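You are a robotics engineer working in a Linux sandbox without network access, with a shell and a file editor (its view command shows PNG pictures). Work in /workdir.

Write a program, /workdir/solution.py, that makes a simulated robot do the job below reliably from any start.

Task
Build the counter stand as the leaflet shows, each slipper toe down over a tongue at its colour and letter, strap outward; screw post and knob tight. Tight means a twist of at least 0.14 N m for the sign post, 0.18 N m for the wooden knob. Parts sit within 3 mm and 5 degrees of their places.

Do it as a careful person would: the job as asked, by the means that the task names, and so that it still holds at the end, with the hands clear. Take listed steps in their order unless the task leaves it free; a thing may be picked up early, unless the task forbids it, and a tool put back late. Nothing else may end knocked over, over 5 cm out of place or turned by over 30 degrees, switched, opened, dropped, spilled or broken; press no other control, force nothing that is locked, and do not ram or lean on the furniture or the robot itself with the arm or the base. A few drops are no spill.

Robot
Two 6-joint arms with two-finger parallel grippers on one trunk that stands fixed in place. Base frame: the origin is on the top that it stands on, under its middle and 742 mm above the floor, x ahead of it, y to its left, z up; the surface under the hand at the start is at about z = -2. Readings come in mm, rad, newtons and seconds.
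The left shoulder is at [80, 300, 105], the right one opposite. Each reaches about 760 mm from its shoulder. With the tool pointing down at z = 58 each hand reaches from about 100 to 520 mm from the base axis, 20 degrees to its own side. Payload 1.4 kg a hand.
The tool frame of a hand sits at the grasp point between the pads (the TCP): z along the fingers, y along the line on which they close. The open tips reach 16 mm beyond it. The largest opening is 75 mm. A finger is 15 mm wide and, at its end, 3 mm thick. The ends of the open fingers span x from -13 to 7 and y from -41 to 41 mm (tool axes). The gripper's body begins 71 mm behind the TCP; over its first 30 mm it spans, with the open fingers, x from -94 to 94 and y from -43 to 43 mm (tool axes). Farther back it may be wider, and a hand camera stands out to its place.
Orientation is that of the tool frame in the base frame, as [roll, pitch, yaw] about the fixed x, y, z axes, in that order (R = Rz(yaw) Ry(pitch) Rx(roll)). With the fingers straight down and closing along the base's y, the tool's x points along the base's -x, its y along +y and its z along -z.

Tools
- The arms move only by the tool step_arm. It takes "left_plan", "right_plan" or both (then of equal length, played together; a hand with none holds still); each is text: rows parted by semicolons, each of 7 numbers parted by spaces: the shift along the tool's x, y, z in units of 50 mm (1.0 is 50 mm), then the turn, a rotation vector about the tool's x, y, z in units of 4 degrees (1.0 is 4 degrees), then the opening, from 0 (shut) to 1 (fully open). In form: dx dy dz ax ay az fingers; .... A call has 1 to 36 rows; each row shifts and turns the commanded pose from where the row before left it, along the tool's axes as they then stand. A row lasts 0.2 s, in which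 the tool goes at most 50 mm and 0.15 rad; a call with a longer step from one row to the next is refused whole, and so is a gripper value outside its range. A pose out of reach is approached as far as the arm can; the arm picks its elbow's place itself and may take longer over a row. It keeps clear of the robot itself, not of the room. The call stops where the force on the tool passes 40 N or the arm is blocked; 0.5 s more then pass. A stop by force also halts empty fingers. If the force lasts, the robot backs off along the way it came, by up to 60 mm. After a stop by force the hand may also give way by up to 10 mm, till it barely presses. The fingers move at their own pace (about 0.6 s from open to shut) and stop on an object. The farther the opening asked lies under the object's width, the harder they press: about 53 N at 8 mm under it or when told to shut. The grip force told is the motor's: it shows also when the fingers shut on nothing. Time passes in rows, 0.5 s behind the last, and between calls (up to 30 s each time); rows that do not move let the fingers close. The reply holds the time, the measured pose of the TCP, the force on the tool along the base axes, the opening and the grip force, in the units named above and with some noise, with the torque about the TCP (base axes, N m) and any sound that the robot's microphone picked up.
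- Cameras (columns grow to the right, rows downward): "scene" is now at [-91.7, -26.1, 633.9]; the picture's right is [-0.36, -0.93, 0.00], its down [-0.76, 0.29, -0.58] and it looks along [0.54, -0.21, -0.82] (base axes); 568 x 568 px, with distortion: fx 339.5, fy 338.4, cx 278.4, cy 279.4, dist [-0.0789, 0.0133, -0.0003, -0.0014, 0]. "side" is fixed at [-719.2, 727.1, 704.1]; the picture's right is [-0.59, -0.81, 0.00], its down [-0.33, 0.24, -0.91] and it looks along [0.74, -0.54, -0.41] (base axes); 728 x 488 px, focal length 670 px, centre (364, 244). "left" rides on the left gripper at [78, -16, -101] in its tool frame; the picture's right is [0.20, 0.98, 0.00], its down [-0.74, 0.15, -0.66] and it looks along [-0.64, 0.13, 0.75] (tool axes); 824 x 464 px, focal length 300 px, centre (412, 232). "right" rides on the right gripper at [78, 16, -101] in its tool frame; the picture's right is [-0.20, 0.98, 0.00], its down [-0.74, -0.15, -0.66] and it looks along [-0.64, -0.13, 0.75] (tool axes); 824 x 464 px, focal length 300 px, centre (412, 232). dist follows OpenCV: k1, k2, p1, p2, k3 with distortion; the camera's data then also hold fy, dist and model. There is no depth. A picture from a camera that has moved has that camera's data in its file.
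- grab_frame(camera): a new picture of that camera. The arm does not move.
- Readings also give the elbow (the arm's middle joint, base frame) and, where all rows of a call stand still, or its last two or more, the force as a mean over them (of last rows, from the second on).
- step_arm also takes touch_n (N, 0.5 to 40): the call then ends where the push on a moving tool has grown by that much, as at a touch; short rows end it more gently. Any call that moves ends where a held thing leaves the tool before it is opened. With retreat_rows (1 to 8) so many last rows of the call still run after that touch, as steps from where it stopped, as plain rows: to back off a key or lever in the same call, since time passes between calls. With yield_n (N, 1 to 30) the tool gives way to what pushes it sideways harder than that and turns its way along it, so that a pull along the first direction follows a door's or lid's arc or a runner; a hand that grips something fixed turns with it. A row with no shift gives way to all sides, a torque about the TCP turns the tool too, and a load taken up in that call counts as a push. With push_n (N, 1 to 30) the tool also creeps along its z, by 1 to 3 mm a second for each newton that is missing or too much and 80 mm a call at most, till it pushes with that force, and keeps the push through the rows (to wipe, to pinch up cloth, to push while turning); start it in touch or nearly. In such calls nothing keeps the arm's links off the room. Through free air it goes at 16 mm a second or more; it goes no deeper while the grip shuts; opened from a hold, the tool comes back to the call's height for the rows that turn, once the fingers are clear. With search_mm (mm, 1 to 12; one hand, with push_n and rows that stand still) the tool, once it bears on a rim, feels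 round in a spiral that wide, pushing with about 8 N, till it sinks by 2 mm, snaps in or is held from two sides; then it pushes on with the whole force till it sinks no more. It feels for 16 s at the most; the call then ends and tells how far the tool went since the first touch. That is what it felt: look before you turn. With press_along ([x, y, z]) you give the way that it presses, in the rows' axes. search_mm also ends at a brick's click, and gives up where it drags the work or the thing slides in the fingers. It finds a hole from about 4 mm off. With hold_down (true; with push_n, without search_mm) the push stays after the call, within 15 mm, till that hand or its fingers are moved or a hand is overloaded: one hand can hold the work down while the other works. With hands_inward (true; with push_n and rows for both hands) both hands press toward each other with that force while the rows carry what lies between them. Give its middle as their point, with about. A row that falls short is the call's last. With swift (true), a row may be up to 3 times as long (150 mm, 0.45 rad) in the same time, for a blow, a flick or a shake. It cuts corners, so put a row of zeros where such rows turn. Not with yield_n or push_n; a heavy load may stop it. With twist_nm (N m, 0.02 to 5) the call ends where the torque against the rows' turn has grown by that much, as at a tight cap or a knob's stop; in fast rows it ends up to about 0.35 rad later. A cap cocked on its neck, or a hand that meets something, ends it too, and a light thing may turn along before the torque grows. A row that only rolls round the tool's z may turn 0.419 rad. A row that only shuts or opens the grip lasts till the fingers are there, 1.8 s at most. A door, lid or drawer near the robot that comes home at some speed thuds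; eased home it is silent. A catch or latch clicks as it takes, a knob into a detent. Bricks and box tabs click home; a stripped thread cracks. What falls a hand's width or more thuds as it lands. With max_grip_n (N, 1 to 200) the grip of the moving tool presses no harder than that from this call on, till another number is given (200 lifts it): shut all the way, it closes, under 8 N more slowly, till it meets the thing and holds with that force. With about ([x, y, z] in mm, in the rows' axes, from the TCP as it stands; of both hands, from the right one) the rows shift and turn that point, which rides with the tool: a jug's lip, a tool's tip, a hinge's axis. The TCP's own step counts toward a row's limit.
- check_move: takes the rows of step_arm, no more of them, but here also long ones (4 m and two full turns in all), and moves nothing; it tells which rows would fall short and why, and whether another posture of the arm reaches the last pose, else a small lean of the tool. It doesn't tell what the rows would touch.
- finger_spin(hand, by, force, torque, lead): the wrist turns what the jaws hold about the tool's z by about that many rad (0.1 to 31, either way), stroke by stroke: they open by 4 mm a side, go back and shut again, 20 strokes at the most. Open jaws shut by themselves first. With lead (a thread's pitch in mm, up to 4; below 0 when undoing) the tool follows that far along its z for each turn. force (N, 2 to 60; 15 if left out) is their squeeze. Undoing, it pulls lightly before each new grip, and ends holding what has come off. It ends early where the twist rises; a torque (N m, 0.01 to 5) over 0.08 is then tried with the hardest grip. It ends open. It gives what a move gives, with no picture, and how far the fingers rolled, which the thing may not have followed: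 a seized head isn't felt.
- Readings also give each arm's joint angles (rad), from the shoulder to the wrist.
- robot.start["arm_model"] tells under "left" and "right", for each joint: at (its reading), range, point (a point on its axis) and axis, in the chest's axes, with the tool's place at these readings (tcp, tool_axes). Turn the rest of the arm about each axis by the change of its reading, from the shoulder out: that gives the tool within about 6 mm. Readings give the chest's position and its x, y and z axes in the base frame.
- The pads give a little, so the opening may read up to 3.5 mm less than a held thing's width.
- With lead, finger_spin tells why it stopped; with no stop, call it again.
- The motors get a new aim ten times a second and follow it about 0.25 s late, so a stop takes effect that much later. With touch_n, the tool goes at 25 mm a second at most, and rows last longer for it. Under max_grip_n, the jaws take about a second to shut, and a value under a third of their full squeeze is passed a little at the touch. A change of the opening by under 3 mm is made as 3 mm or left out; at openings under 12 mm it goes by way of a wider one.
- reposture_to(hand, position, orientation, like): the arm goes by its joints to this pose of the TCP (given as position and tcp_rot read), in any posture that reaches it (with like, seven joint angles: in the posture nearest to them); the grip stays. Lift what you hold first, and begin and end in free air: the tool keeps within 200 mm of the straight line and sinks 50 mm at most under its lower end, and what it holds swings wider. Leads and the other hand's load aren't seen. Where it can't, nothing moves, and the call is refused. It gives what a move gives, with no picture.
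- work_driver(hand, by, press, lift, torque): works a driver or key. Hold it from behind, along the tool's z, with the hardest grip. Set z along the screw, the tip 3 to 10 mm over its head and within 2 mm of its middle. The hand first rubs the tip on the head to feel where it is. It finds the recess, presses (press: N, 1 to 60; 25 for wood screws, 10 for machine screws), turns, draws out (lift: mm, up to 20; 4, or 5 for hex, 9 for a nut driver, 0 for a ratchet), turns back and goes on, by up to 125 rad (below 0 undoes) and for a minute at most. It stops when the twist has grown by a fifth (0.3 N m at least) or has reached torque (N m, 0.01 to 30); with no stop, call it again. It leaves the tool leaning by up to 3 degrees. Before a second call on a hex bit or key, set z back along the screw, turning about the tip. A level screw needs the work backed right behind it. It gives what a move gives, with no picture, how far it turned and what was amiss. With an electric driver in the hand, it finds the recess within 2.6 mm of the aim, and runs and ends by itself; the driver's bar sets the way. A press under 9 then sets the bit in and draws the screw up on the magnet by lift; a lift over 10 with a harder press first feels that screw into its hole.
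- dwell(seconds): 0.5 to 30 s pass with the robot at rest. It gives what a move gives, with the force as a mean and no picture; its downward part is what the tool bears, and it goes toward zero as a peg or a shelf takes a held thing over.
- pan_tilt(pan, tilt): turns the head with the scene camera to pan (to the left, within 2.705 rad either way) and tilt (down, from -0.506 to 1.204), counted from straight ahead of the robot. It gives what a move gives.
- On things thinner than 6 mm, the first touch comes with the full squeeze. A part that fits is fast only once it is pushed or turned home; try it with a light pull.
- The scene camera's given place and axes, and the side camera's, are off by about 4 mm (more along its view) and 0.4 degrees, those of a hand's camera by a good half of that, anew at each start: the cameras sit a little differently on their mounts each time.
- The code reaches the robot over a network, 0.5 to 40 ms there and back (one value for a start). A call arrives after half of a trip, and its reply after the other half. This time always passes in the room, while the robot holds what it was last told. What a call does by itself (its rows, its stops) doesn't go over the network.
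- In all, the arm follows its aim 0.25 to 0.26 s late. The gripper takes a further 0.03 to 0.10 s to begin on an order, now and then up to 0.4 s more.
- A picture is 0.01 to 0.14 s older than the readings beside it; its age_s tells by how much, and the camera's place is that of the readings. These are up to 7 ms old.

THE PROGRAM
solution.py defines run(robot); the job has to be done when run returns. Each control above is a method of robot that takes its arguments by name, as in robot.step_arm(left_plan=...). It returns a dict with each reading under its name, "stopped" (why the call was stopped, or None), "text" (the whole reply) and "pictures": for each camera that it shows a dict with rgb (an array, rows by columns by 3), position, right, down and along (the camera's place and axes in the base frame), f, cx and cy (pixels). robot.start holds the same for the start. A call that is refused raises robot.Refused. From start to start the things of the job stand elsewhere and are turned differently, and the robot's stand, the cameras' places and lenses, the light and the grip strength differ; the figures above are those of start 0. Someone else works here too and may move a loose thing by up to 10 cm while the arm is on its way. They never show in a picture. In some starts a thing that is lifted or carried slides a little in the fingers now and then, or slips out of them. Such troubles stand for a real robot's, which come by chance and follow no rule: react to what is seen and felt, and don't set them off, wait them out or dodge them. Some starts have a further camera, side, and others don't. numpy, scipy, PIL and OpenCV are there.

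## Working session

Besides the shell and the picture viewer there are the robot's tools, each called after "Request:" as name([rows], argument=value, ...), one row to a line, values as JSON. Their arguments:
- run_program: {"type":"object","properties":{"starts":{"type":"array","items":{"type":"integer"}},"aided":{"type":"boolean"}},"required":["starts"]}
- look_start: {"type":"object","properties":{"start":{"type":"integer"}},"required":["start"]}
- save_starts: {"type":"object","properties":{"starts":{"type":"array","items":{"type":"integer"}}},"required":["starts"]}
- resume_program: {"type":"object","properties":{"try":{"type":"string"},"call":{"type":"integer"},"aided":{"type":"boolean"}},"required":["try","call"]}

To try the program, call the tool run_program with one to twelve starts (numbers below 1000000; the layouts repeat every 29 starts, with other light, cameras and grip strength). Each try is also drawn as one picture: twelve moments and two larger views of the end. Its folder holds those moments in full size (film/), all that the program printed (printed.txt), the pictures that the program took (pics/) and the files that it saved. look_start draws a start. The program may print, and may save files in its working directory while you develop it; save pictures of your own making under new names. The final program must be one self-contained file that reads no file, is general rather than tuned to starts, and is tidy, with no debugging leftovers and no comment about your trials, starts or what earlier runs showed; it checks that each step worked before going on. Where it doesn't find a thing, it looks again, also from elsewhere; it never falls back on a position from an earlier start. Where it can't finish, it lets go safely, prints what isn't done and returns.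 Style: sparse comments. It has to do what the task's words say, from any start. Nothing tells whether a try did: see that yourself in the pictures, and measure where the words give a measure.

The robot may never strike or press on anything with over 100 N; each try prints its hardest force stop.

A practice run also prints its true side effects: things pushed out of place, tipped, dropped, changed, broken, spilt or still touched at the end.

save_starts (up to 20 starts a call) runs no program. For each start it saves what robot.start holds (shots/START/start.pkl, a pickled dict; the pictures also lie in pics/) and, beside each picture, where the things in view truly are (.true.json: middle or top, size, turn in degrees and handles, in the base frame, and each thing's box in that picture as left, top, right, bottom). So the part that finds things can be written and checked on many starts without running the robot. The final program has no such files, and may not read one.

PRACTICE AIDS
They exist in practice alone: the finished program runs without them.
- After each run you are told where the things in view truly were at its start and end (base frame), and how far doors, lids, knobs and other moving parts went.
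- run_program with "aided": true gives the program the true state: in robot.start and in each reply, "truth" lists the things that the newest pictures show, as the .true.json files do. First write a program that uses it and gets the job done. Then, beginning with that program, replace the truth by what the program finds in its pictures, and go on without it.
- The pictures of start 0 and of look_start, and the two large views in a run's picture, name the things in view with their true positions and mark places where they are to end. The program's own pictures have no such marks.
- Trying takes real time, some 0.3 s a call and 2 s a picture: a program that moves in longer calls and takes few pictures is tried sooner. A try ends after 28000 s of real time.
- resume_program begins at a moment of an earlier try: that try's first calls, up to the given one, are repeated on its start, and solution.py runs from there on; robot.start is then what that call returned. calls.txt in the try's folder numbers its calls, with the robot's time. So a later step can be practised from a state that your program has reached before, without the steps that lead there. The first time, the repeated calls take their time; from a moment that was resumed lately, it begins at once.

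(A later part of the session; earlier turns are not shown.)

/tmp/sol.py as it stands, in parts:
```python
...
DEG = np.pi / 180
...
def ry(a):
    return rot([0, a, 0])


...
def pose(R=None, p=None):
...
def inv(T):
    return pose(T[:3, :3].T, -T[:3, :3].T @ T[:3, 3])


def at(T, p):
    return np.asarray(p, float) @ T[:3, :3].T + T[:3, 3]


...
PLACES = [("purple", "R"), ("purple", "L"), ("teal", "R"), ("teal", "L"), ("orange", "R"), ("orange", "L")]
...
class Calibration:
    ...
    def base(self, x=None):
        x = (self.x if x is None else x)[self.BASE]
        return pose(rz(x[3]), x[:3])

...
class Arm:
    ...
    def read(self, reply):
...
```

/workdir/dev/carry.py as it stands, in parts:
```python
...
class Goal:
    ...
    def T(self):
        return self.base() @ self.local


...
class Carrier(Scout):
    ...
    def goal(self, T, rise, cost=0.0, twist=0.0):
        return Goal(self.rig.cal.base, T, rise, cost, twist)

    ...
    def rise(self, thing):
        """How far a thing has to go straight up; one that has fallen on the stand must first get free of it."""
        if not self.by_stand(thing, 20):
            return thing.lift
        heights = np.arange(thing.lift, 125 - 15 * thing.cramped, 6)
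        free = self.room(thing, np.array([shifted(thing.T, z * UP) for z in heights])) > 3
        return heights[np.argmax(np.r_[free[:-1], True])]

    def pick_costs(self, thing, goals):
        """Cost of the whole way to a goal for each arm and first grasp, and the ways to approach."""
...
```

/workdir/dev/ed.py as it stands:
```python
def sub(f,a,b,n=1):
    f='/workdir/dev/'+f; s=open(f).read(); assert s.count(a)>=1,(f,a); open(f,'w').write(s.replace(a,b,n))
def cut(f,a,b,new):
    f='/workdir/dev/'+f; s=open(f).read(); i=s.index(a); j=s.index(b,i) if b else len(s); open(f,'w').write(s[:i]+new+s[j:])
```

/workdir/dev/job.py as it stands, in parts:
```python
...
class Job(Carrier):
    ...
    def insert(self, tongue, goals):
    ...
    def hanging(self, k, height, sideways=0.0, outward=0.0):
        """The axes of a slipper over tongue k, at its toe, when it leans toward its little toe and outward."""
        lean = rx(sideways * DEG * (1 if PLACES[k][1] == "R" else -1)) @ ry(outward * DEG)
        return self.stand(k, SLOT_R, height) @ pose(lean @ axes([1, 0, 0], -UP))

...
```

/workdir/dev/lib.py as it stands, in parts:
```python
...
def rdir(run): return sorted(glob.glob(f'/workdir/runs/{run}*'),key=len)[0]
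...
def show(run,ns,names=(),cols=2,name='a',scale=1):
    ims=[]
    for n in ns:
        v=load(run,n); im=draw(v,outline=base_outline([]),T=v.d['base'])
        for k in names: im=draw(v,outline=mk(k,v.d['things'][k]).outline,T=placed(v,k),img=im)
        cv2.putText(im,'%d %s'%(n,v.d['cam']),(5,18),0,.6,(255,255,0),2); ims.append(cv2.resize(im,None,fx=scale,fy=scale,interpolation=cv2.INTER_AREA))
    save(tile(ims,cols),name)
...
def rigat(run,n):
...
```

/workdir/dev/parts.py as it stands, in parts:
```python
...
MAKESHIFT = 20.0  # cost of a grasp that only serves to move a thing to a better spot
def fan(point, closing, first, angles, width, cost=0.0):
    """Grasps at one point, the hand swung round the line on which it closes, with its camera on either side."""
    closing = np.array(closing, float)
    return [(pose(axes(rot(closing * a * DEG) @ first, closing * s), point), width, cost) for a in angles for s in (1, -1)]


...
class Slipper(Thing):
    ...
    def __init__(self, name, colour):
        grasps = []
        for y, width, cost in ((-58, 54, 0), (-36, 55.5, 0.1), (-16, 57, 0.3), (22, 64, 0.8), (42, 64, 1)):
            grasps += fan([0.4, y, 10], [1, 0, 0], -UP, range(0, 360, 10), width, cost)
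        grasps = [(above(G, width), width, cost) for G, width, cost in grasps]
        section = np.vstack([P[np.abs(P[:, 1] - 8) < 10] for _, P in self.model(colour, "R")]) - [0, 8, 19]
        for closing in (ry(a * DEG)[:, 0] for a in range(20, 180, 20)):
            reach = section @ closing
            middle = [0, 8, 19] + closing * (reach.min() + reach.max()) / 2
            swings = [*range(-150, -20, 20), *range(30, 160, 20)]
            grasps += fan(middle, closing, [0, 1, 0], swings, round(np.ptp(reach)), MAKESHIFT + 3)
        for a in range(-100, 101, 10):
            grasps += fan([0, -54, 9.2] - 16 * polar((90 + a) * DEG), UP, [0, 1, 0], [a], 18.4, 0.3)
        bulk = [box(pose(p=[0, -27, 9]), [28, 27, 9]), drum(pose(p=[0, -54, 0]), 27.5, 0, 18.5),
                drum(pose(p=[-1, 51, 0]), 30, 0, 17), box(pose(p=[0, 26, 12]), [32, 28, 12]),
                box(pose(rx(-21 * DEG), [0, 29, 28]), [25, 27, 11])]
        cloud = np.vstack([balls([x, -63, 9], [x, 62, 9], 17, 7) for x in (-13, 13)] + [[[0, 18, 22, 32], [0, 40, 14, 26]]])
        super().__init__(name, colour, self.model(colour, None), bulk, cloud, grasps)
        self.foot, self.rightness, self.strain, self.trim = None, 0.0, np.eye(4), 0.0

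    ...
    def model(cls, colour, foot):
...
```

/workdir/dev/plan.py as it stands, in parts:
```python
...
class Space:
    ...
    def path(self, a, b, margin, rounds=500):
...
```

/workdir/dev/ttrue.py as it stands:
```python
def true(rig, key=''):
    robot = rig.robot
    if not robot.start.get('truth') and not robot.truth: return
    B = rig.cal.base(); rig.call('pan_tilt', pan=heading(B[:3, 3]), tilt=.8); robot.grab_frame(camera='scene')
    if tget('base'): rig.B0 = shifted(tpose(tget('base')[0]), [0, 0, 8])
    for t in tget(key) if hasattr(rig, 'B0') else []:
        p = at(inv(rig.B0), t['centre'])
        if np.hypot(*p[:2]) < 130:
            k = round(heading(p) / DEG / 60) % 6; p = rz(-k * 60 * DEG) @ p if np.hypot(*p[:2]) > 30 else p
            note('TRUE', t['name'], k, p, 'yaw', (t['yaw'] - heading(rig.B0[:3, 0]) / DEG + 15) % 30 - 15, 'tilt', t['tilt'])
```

View /workdir/runs/055_start203/film.png

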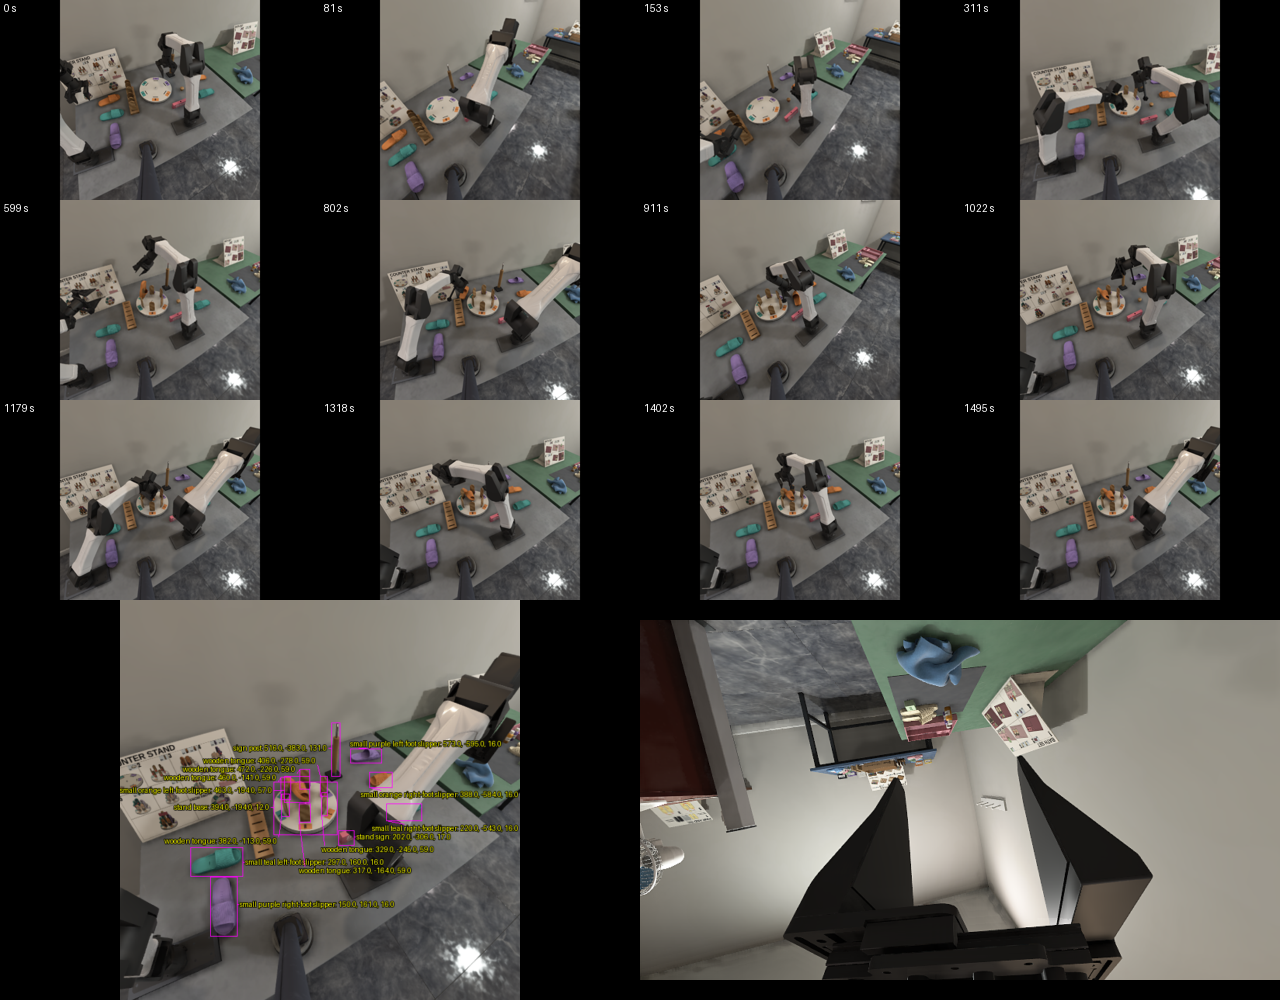

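```bash
cd /workdir/dev; cat > e.py <<'E'
from ed import *
cut('parts.py','''        section = np.vstack([P[np.abs(P[:, 1] - 8) < 10]''','''        for a in range(-100, 101, 10):''','''        swings = [*range(-150, -20, 20), *range(30, 160, 20)]
        for middle, a in product(([0, 8, 19], [0, -58, 9], [0, 45, 16]), range(20, 180, 20)):
            section = np.vstack([P[np.abs(P[:, 1] - middle[1]) < 10] for _, P in self.model(colour, "R")])
            closing = ry(a * DEG)[:, 0]
            reach = (section - middle) @ closing
            point = middle + closing * (reach.min() + reach.max()) / 2
            grasps += fan(point, closing, [0, 1, 0], swings, round(np.ptp(reach)), MAKESHIFT + 3 + abs(middle[1] - 8) / 15)
''')
E
python3 e.py; cat > q6.py <<'E'
from lib import *
for n in sys.argv[3:]:
  rig,job=rigat(sys.argv[1],int(n)); sl=rig.things[sys.argv[2]]; k=PLACES.index((sl.colour,sl.foot))
  goals = [job.goal(job.hanging(k, early) @ pose(p=[0, -82, -20]), 114 - early, early / 10) for early in (0, 15, 30, 45, 57)]
  print(len(sl.grasps), at(inv(rig.cal.base())@sl.T,[[0,-58,9],[0,45,16]]))
  for c in (0,2,4,6):
    sl.cramped=c; t=time.time(); tot,ways=job.pick_costs(sl,goals); k,g=np.unravel_index(tot.argmin(),tot.shape)
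    print(c,job.rise(sl),np.isfinite(tot).sum(1),tot.min(),k,g,sl.grasps[g][:3,3],sl.grasps[g][:3,1],(sl.T@sl.grasps[g])[:3,2],sl.widths[g],'%.1f'%(time.time()-t))
E
python3 q6.py 055_start203 "orange slipper 1" 713; python3 - <<'E'
import os; os.chdir('/workdir/dev')
import sys; sys.path.insert(0,'.')
from lib import *
import re
ns=[int(m[1]) for m in re.finditer(r'pic (\d+) (left|right)',open(rdir('055_start203')+'/log.txt').read())][-4:]
show('055_start203',ns,['orange slipper 1'],2,scale=.7)
E
sed -n 28,74p plan.py
```

```text
956 [[ -2.64 126.05  22.66]
 [  4.37  23.53  32.55]]
0 82.0 [0 1] 36.82419709204585 1 498 [ -0.43 -58.     9.36] [ 0.77  0.   -0.64] [ 0.28  0.13 -0.95] 49.0 4.1
2 82.0 [0 1] 36.52390536477744 1 498 [ -0.43 -58.     9.36] [ 0.77  0.   -0.64] [ 0.28  0.13 -0.95] 49.0 1.2
4 64.0 [0 1] 36.247339354592455 1 498 [ -0.43 -58.     9.36] [ 0.77  0.   -0.64] [ 0.28  0.13 -0.95] 49.0 1.1
6 34.0 [1 3] 36.05601453289237 1 498 [ -0.43 -58.     9.36] [ 0.77  0.   -0.64] [ 0.28  0.13 -0.95] 49.0 1.1


def ray_entry(solid, eye, D, grow):
    """Share of each ray eye + t D at which it enters the solid, or infinity."""
    T, half, round_ = solid
    o, d, half = (eye - T[:3, 3]) @ T[:3, :3], D @ T[:3, :3] + 1e-9, half + grow
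    ends = np.sort([(-half - o) / d, (half - o) / d], 0)
    first, last = ends[0].max(1), ends[1].min(1)
    if round_:
        a, b = (d[:, :2] ** 2).sum(1), d[:, :2] @ o[:2]
        root = np.sqrt(np.maximum(b * b - a * (o[:2] @ o[:2] - half[0] ** 2), 0))
        first, last = np.maximum(first, (-b - root) / a), np.minimum(last, (root - b) / a)
    return np.where((first < last) & (last > 0), first, np.inf)


ARM_BALLS = {
    1: balls([0, 0, -220], [0, 0, 0], 45, 6, 55),
    2: np.vstack([balls([-200, 0, 0], [-170, 0, 0], 50, 2), balls([-130, 0, 0], [0, 0, 0], 38, 5, 42)]),
    3: np.array([[-35, 0, 35, 34], [0, 0, 65, 42], [0, 0, 0, 38]], float),
}


PALM_BALLS = np.vstack([balls([-44, 0, -140], [-44, 0, -108], 36, 2), balls([-24, -30, -84], [-24, 30, -84], 20, 3),
                        balls([-72, -28, -83], [-72, 28, -83], 21, 3), balls([0, 0, -112], [55, 0, -104], 12, 4, 20),
                        [[82, -12, -105, 24], [82, 12, -105, 24]]])
FINGER_BALLS = np.vstack([balls([4, 1.5, 12], [2, 3, -10], 4.5, 4, 6), balls([-7, 1.5, 10], [-21, 3, -11], 4.5, 4, 6),
                          balls([-1, 5, -22], [-5, 10, -58], 9, 3, 15), balls([-25, 5, -22], [-58, 10, -66], 9, 4, 17),
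                          [[-25, 10, -52, 14], [-84, 11, -68, 14]]])
FINGERTIPS = np.array([[x, s * y, z] for x, y, z in ((7, 2, 16), (0, 2, 15.4), (-13.7, 2.5, 8.8), (8, 6, -12), (-29, 6, -12))
                       for s in (1, -1)])


def hand_balls(gap, trim=0.0):
    finger = FINGER_BALLS + [0, gap / 2, 0, 0]
    finger[:-1, 3] -= trim
    return np.vstack([PALM_BALLS, finger, finger * [1, -1, 1, 1]])


def arm_balls(chain, q, hand):
    Rs, ps = chain.frames(q)
    parts = [(Rs[j], ps[j], b) for j, b in ARM_BALLS.items()] + [(Rs[5] @ TOOL0, ps[5], hand)]
    P = np.concatenate([b[:, :3] @ np.swapaxes(R, -1, -2) + p[..., None, :] for R, p, b in parts], -2)
    return P, np.concatenate([b[:, 3] for _, _, b in parts])


def wary(r):
    """The radii of an arm's balls toward the other arm, from whose wrist the robot keeps well away."""
```

View /workdir/v/a.jpg

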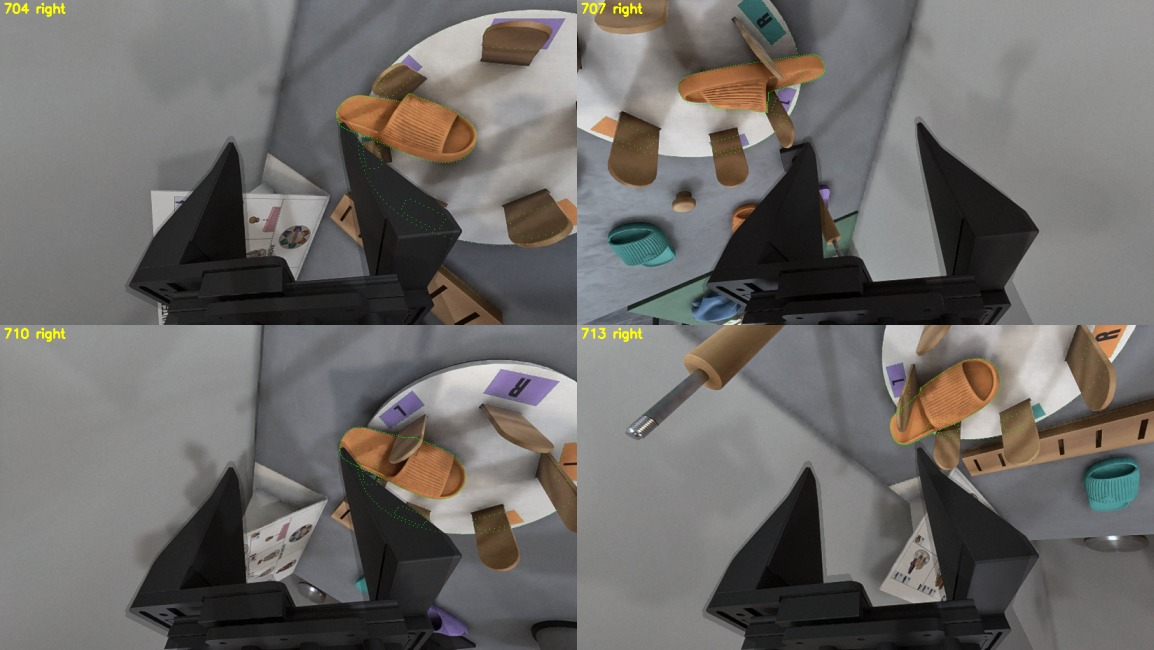

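```bash
cd /workdir/dev; ls; wc -l geo.py kin.py plan.py vis.py models.py parts.py see.py arm.py scout.py carry.py job.py
```

```text
arm.py
bak054
build.sh
carry.py
cp.py
devtools.py
e.py
ed.py
f1.py
f10.py
f11.py
f2.py
f3.py
f4.py
f5.py
f6.py
f7.py
f8.py
f9.py
fall.sh
fin.py
fin2.py
fin3.py
final.py
geo.py
job.py
job_046.bak
job_nudge.bak
job_regrasp.bak
jog.py
kin.py
lay.py
lg.sh
lib.py
mkcp.py
models.py
mont.py
old
p1.py
p2.py
p3.py
p4.py
parts.py
plan.py
q.py
q2.py
q3.py
q4.py
q5.py
q6.py
s1.py
s2.py
s3.py
s4.py
s5.py
s6.py
s7.py
s8.py
scout.py
see.py
spy.py
st.sh
t10.py
t12.py
t13.py
t14.py
t15.py
t16.py
t17.py
t18.py
t19.py
t20.py
t21.py
t22.py
t23.py
t24.py
tboot.py
tjog.py
tlib.py
ttrue.py
vis.py
    98 geo.py
    70 kin.py
   162 plan.py
   164 vis.py
   126 models.py
   237 parts.py
   121 see.py
   592 arm.py
   317 scout.py
   489 carry.py
   602 job.py
  2978 total
```

```bash
cd /workdir/dev; grep -n "def close_on" -A45 carry.py; cat t15.py; cat build.sh
```

```text
218:    def close_on(self, arm, W, way, width, thing):
219-        start, wide = arm.T, arm.opening
220-        stop = arm.trace([backed(W, way, 30), backed(W, way, 1.5)], 10)
221-        miss = at(inv(W), arm.T[:3, 3])
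222-        if not stop and (abs(miss[1]) > 1 or np.linalg.norm(miss) > 2):
223-            stop = np.linalg.norm(miss) > 13 or arm.line(W, 2)
224-        if not stop:
225-            arm.grip(thing.squeeze, 2 if thing.squeeze > 20 else 9)
226-        note("closed", arm.gap, width, arm.squeeze, miss, untwist(inv(W) @ arm.T) * [1, 1, 1, 57, 57, 57])
227-        if not stop and max(width - thing.give, 0.3 * width) < arm.gap < width + 5:
228-            return True
229-        arm.jaws(wide)
230-        arm.line(start)
231-        arm.learn()
232-        return False
233-
234-    def attach(self, thing, arm, width, T):
235-        thing.hand, thing.width, thing.grip, arm.held = arm, width, inv(arm.T) @ T, thing
236-        thing.squash(inv(thing.grip), min(arm.gap / width, 1))
237-
238-    def check_held(self, thing, spread=LOOSE, beside=None):
239-        rig = self.rig
240-        thing.squash(inv(thing.grip), min(thing.hand.gap / thing.width, 1))
241-        views = [thing.hand.look(), thing.hand.other.look()]
242-        for view in views:
243-            rig.sight_base(view)
244-            if beside:
245-                rig.sight(beside, view)
246-        rig.loosen(thing, spread)
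247-        fits = {view: rig.sight(thing, view) for view in views}
248-        seen = any(fit.ok for fit in fits.values())
249-        if thing.hand.gap < 0.3 * thing.width and not seen:
250-            thing.hand.lose()
251-        views = [view for view in views if fits[view].ok or not self.blends(view, thing)]
252-        # A rod that has slid along itself shows it only at its ends.
253-        need = 0.9 if isinstance(thing, Post) and spread is LOOSE else 0
254-        if (seen or len(views) < 2) and all(fits[v].ok and fits[v].share > need or fits[v].shown < 30 for v in views):
255-            return
256-        if self.seek_in_hand(thing, views[::-1]):
257-            rig.loosen(thing, LOOSE)
258-            seen = any([rig.sight(thing, view).ok for view in views[::-1]])
259-        if not seen:
260-            raise Trouble("the %s is not in the hand as expected" % thing.name)
261-
262-    def blends(self, view, thing):
263-        """Whether something of the thing's own colour lies behind it; that line of sight is avoided from then on."""
def run(robot):
    rig = restore(robot) if '_CP' in globals() else Rig(robot)
    job = Job(rig); done = getattr(rig, 'done', 0); th = rig.things
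    job.tongues, job.slippers = ({k: th[n] for k, n in d.items()} for d in getattr(rig, 'jobstate', ({}, {})))
    for i, (name, step, a) in enumerate(job.steps()):
        if i < done: continue
        rig.tag, rig.done, rig.jobstate = name, i, [{k: t.name for k, t in d.items()} for d in (job.tongues, job.slippers)]
        checkpoint(rig, '%s cpu %d' % (name, time.process_time()))
        reason = job.attempt(step, a)
        if i > 5 and i != 7: true(rig, name.split()[1] if i > 13 or i == 6 else name.split()[3])
        if reason: print('STOP', name, reason); break
    job.clear_hands(); note('END'); true(rig)
cd /workdir/dev; for f in geo kin plan vis models parts see arm scout carry job; do [ -f $f.py ] && { cat $f.py; echo; echo; }; done > ../solution.py; cat devtools.py ttrue.py "$@" >> ../solution.py; echo "run = safe(run)" >> ../solution.py; python3 -m py_compile ../solution.py
```

```bash
cd /workdir/dev; sh build.sh t15.py; wc -l ../solution.py
```

```text
3118 ../solution.py
```

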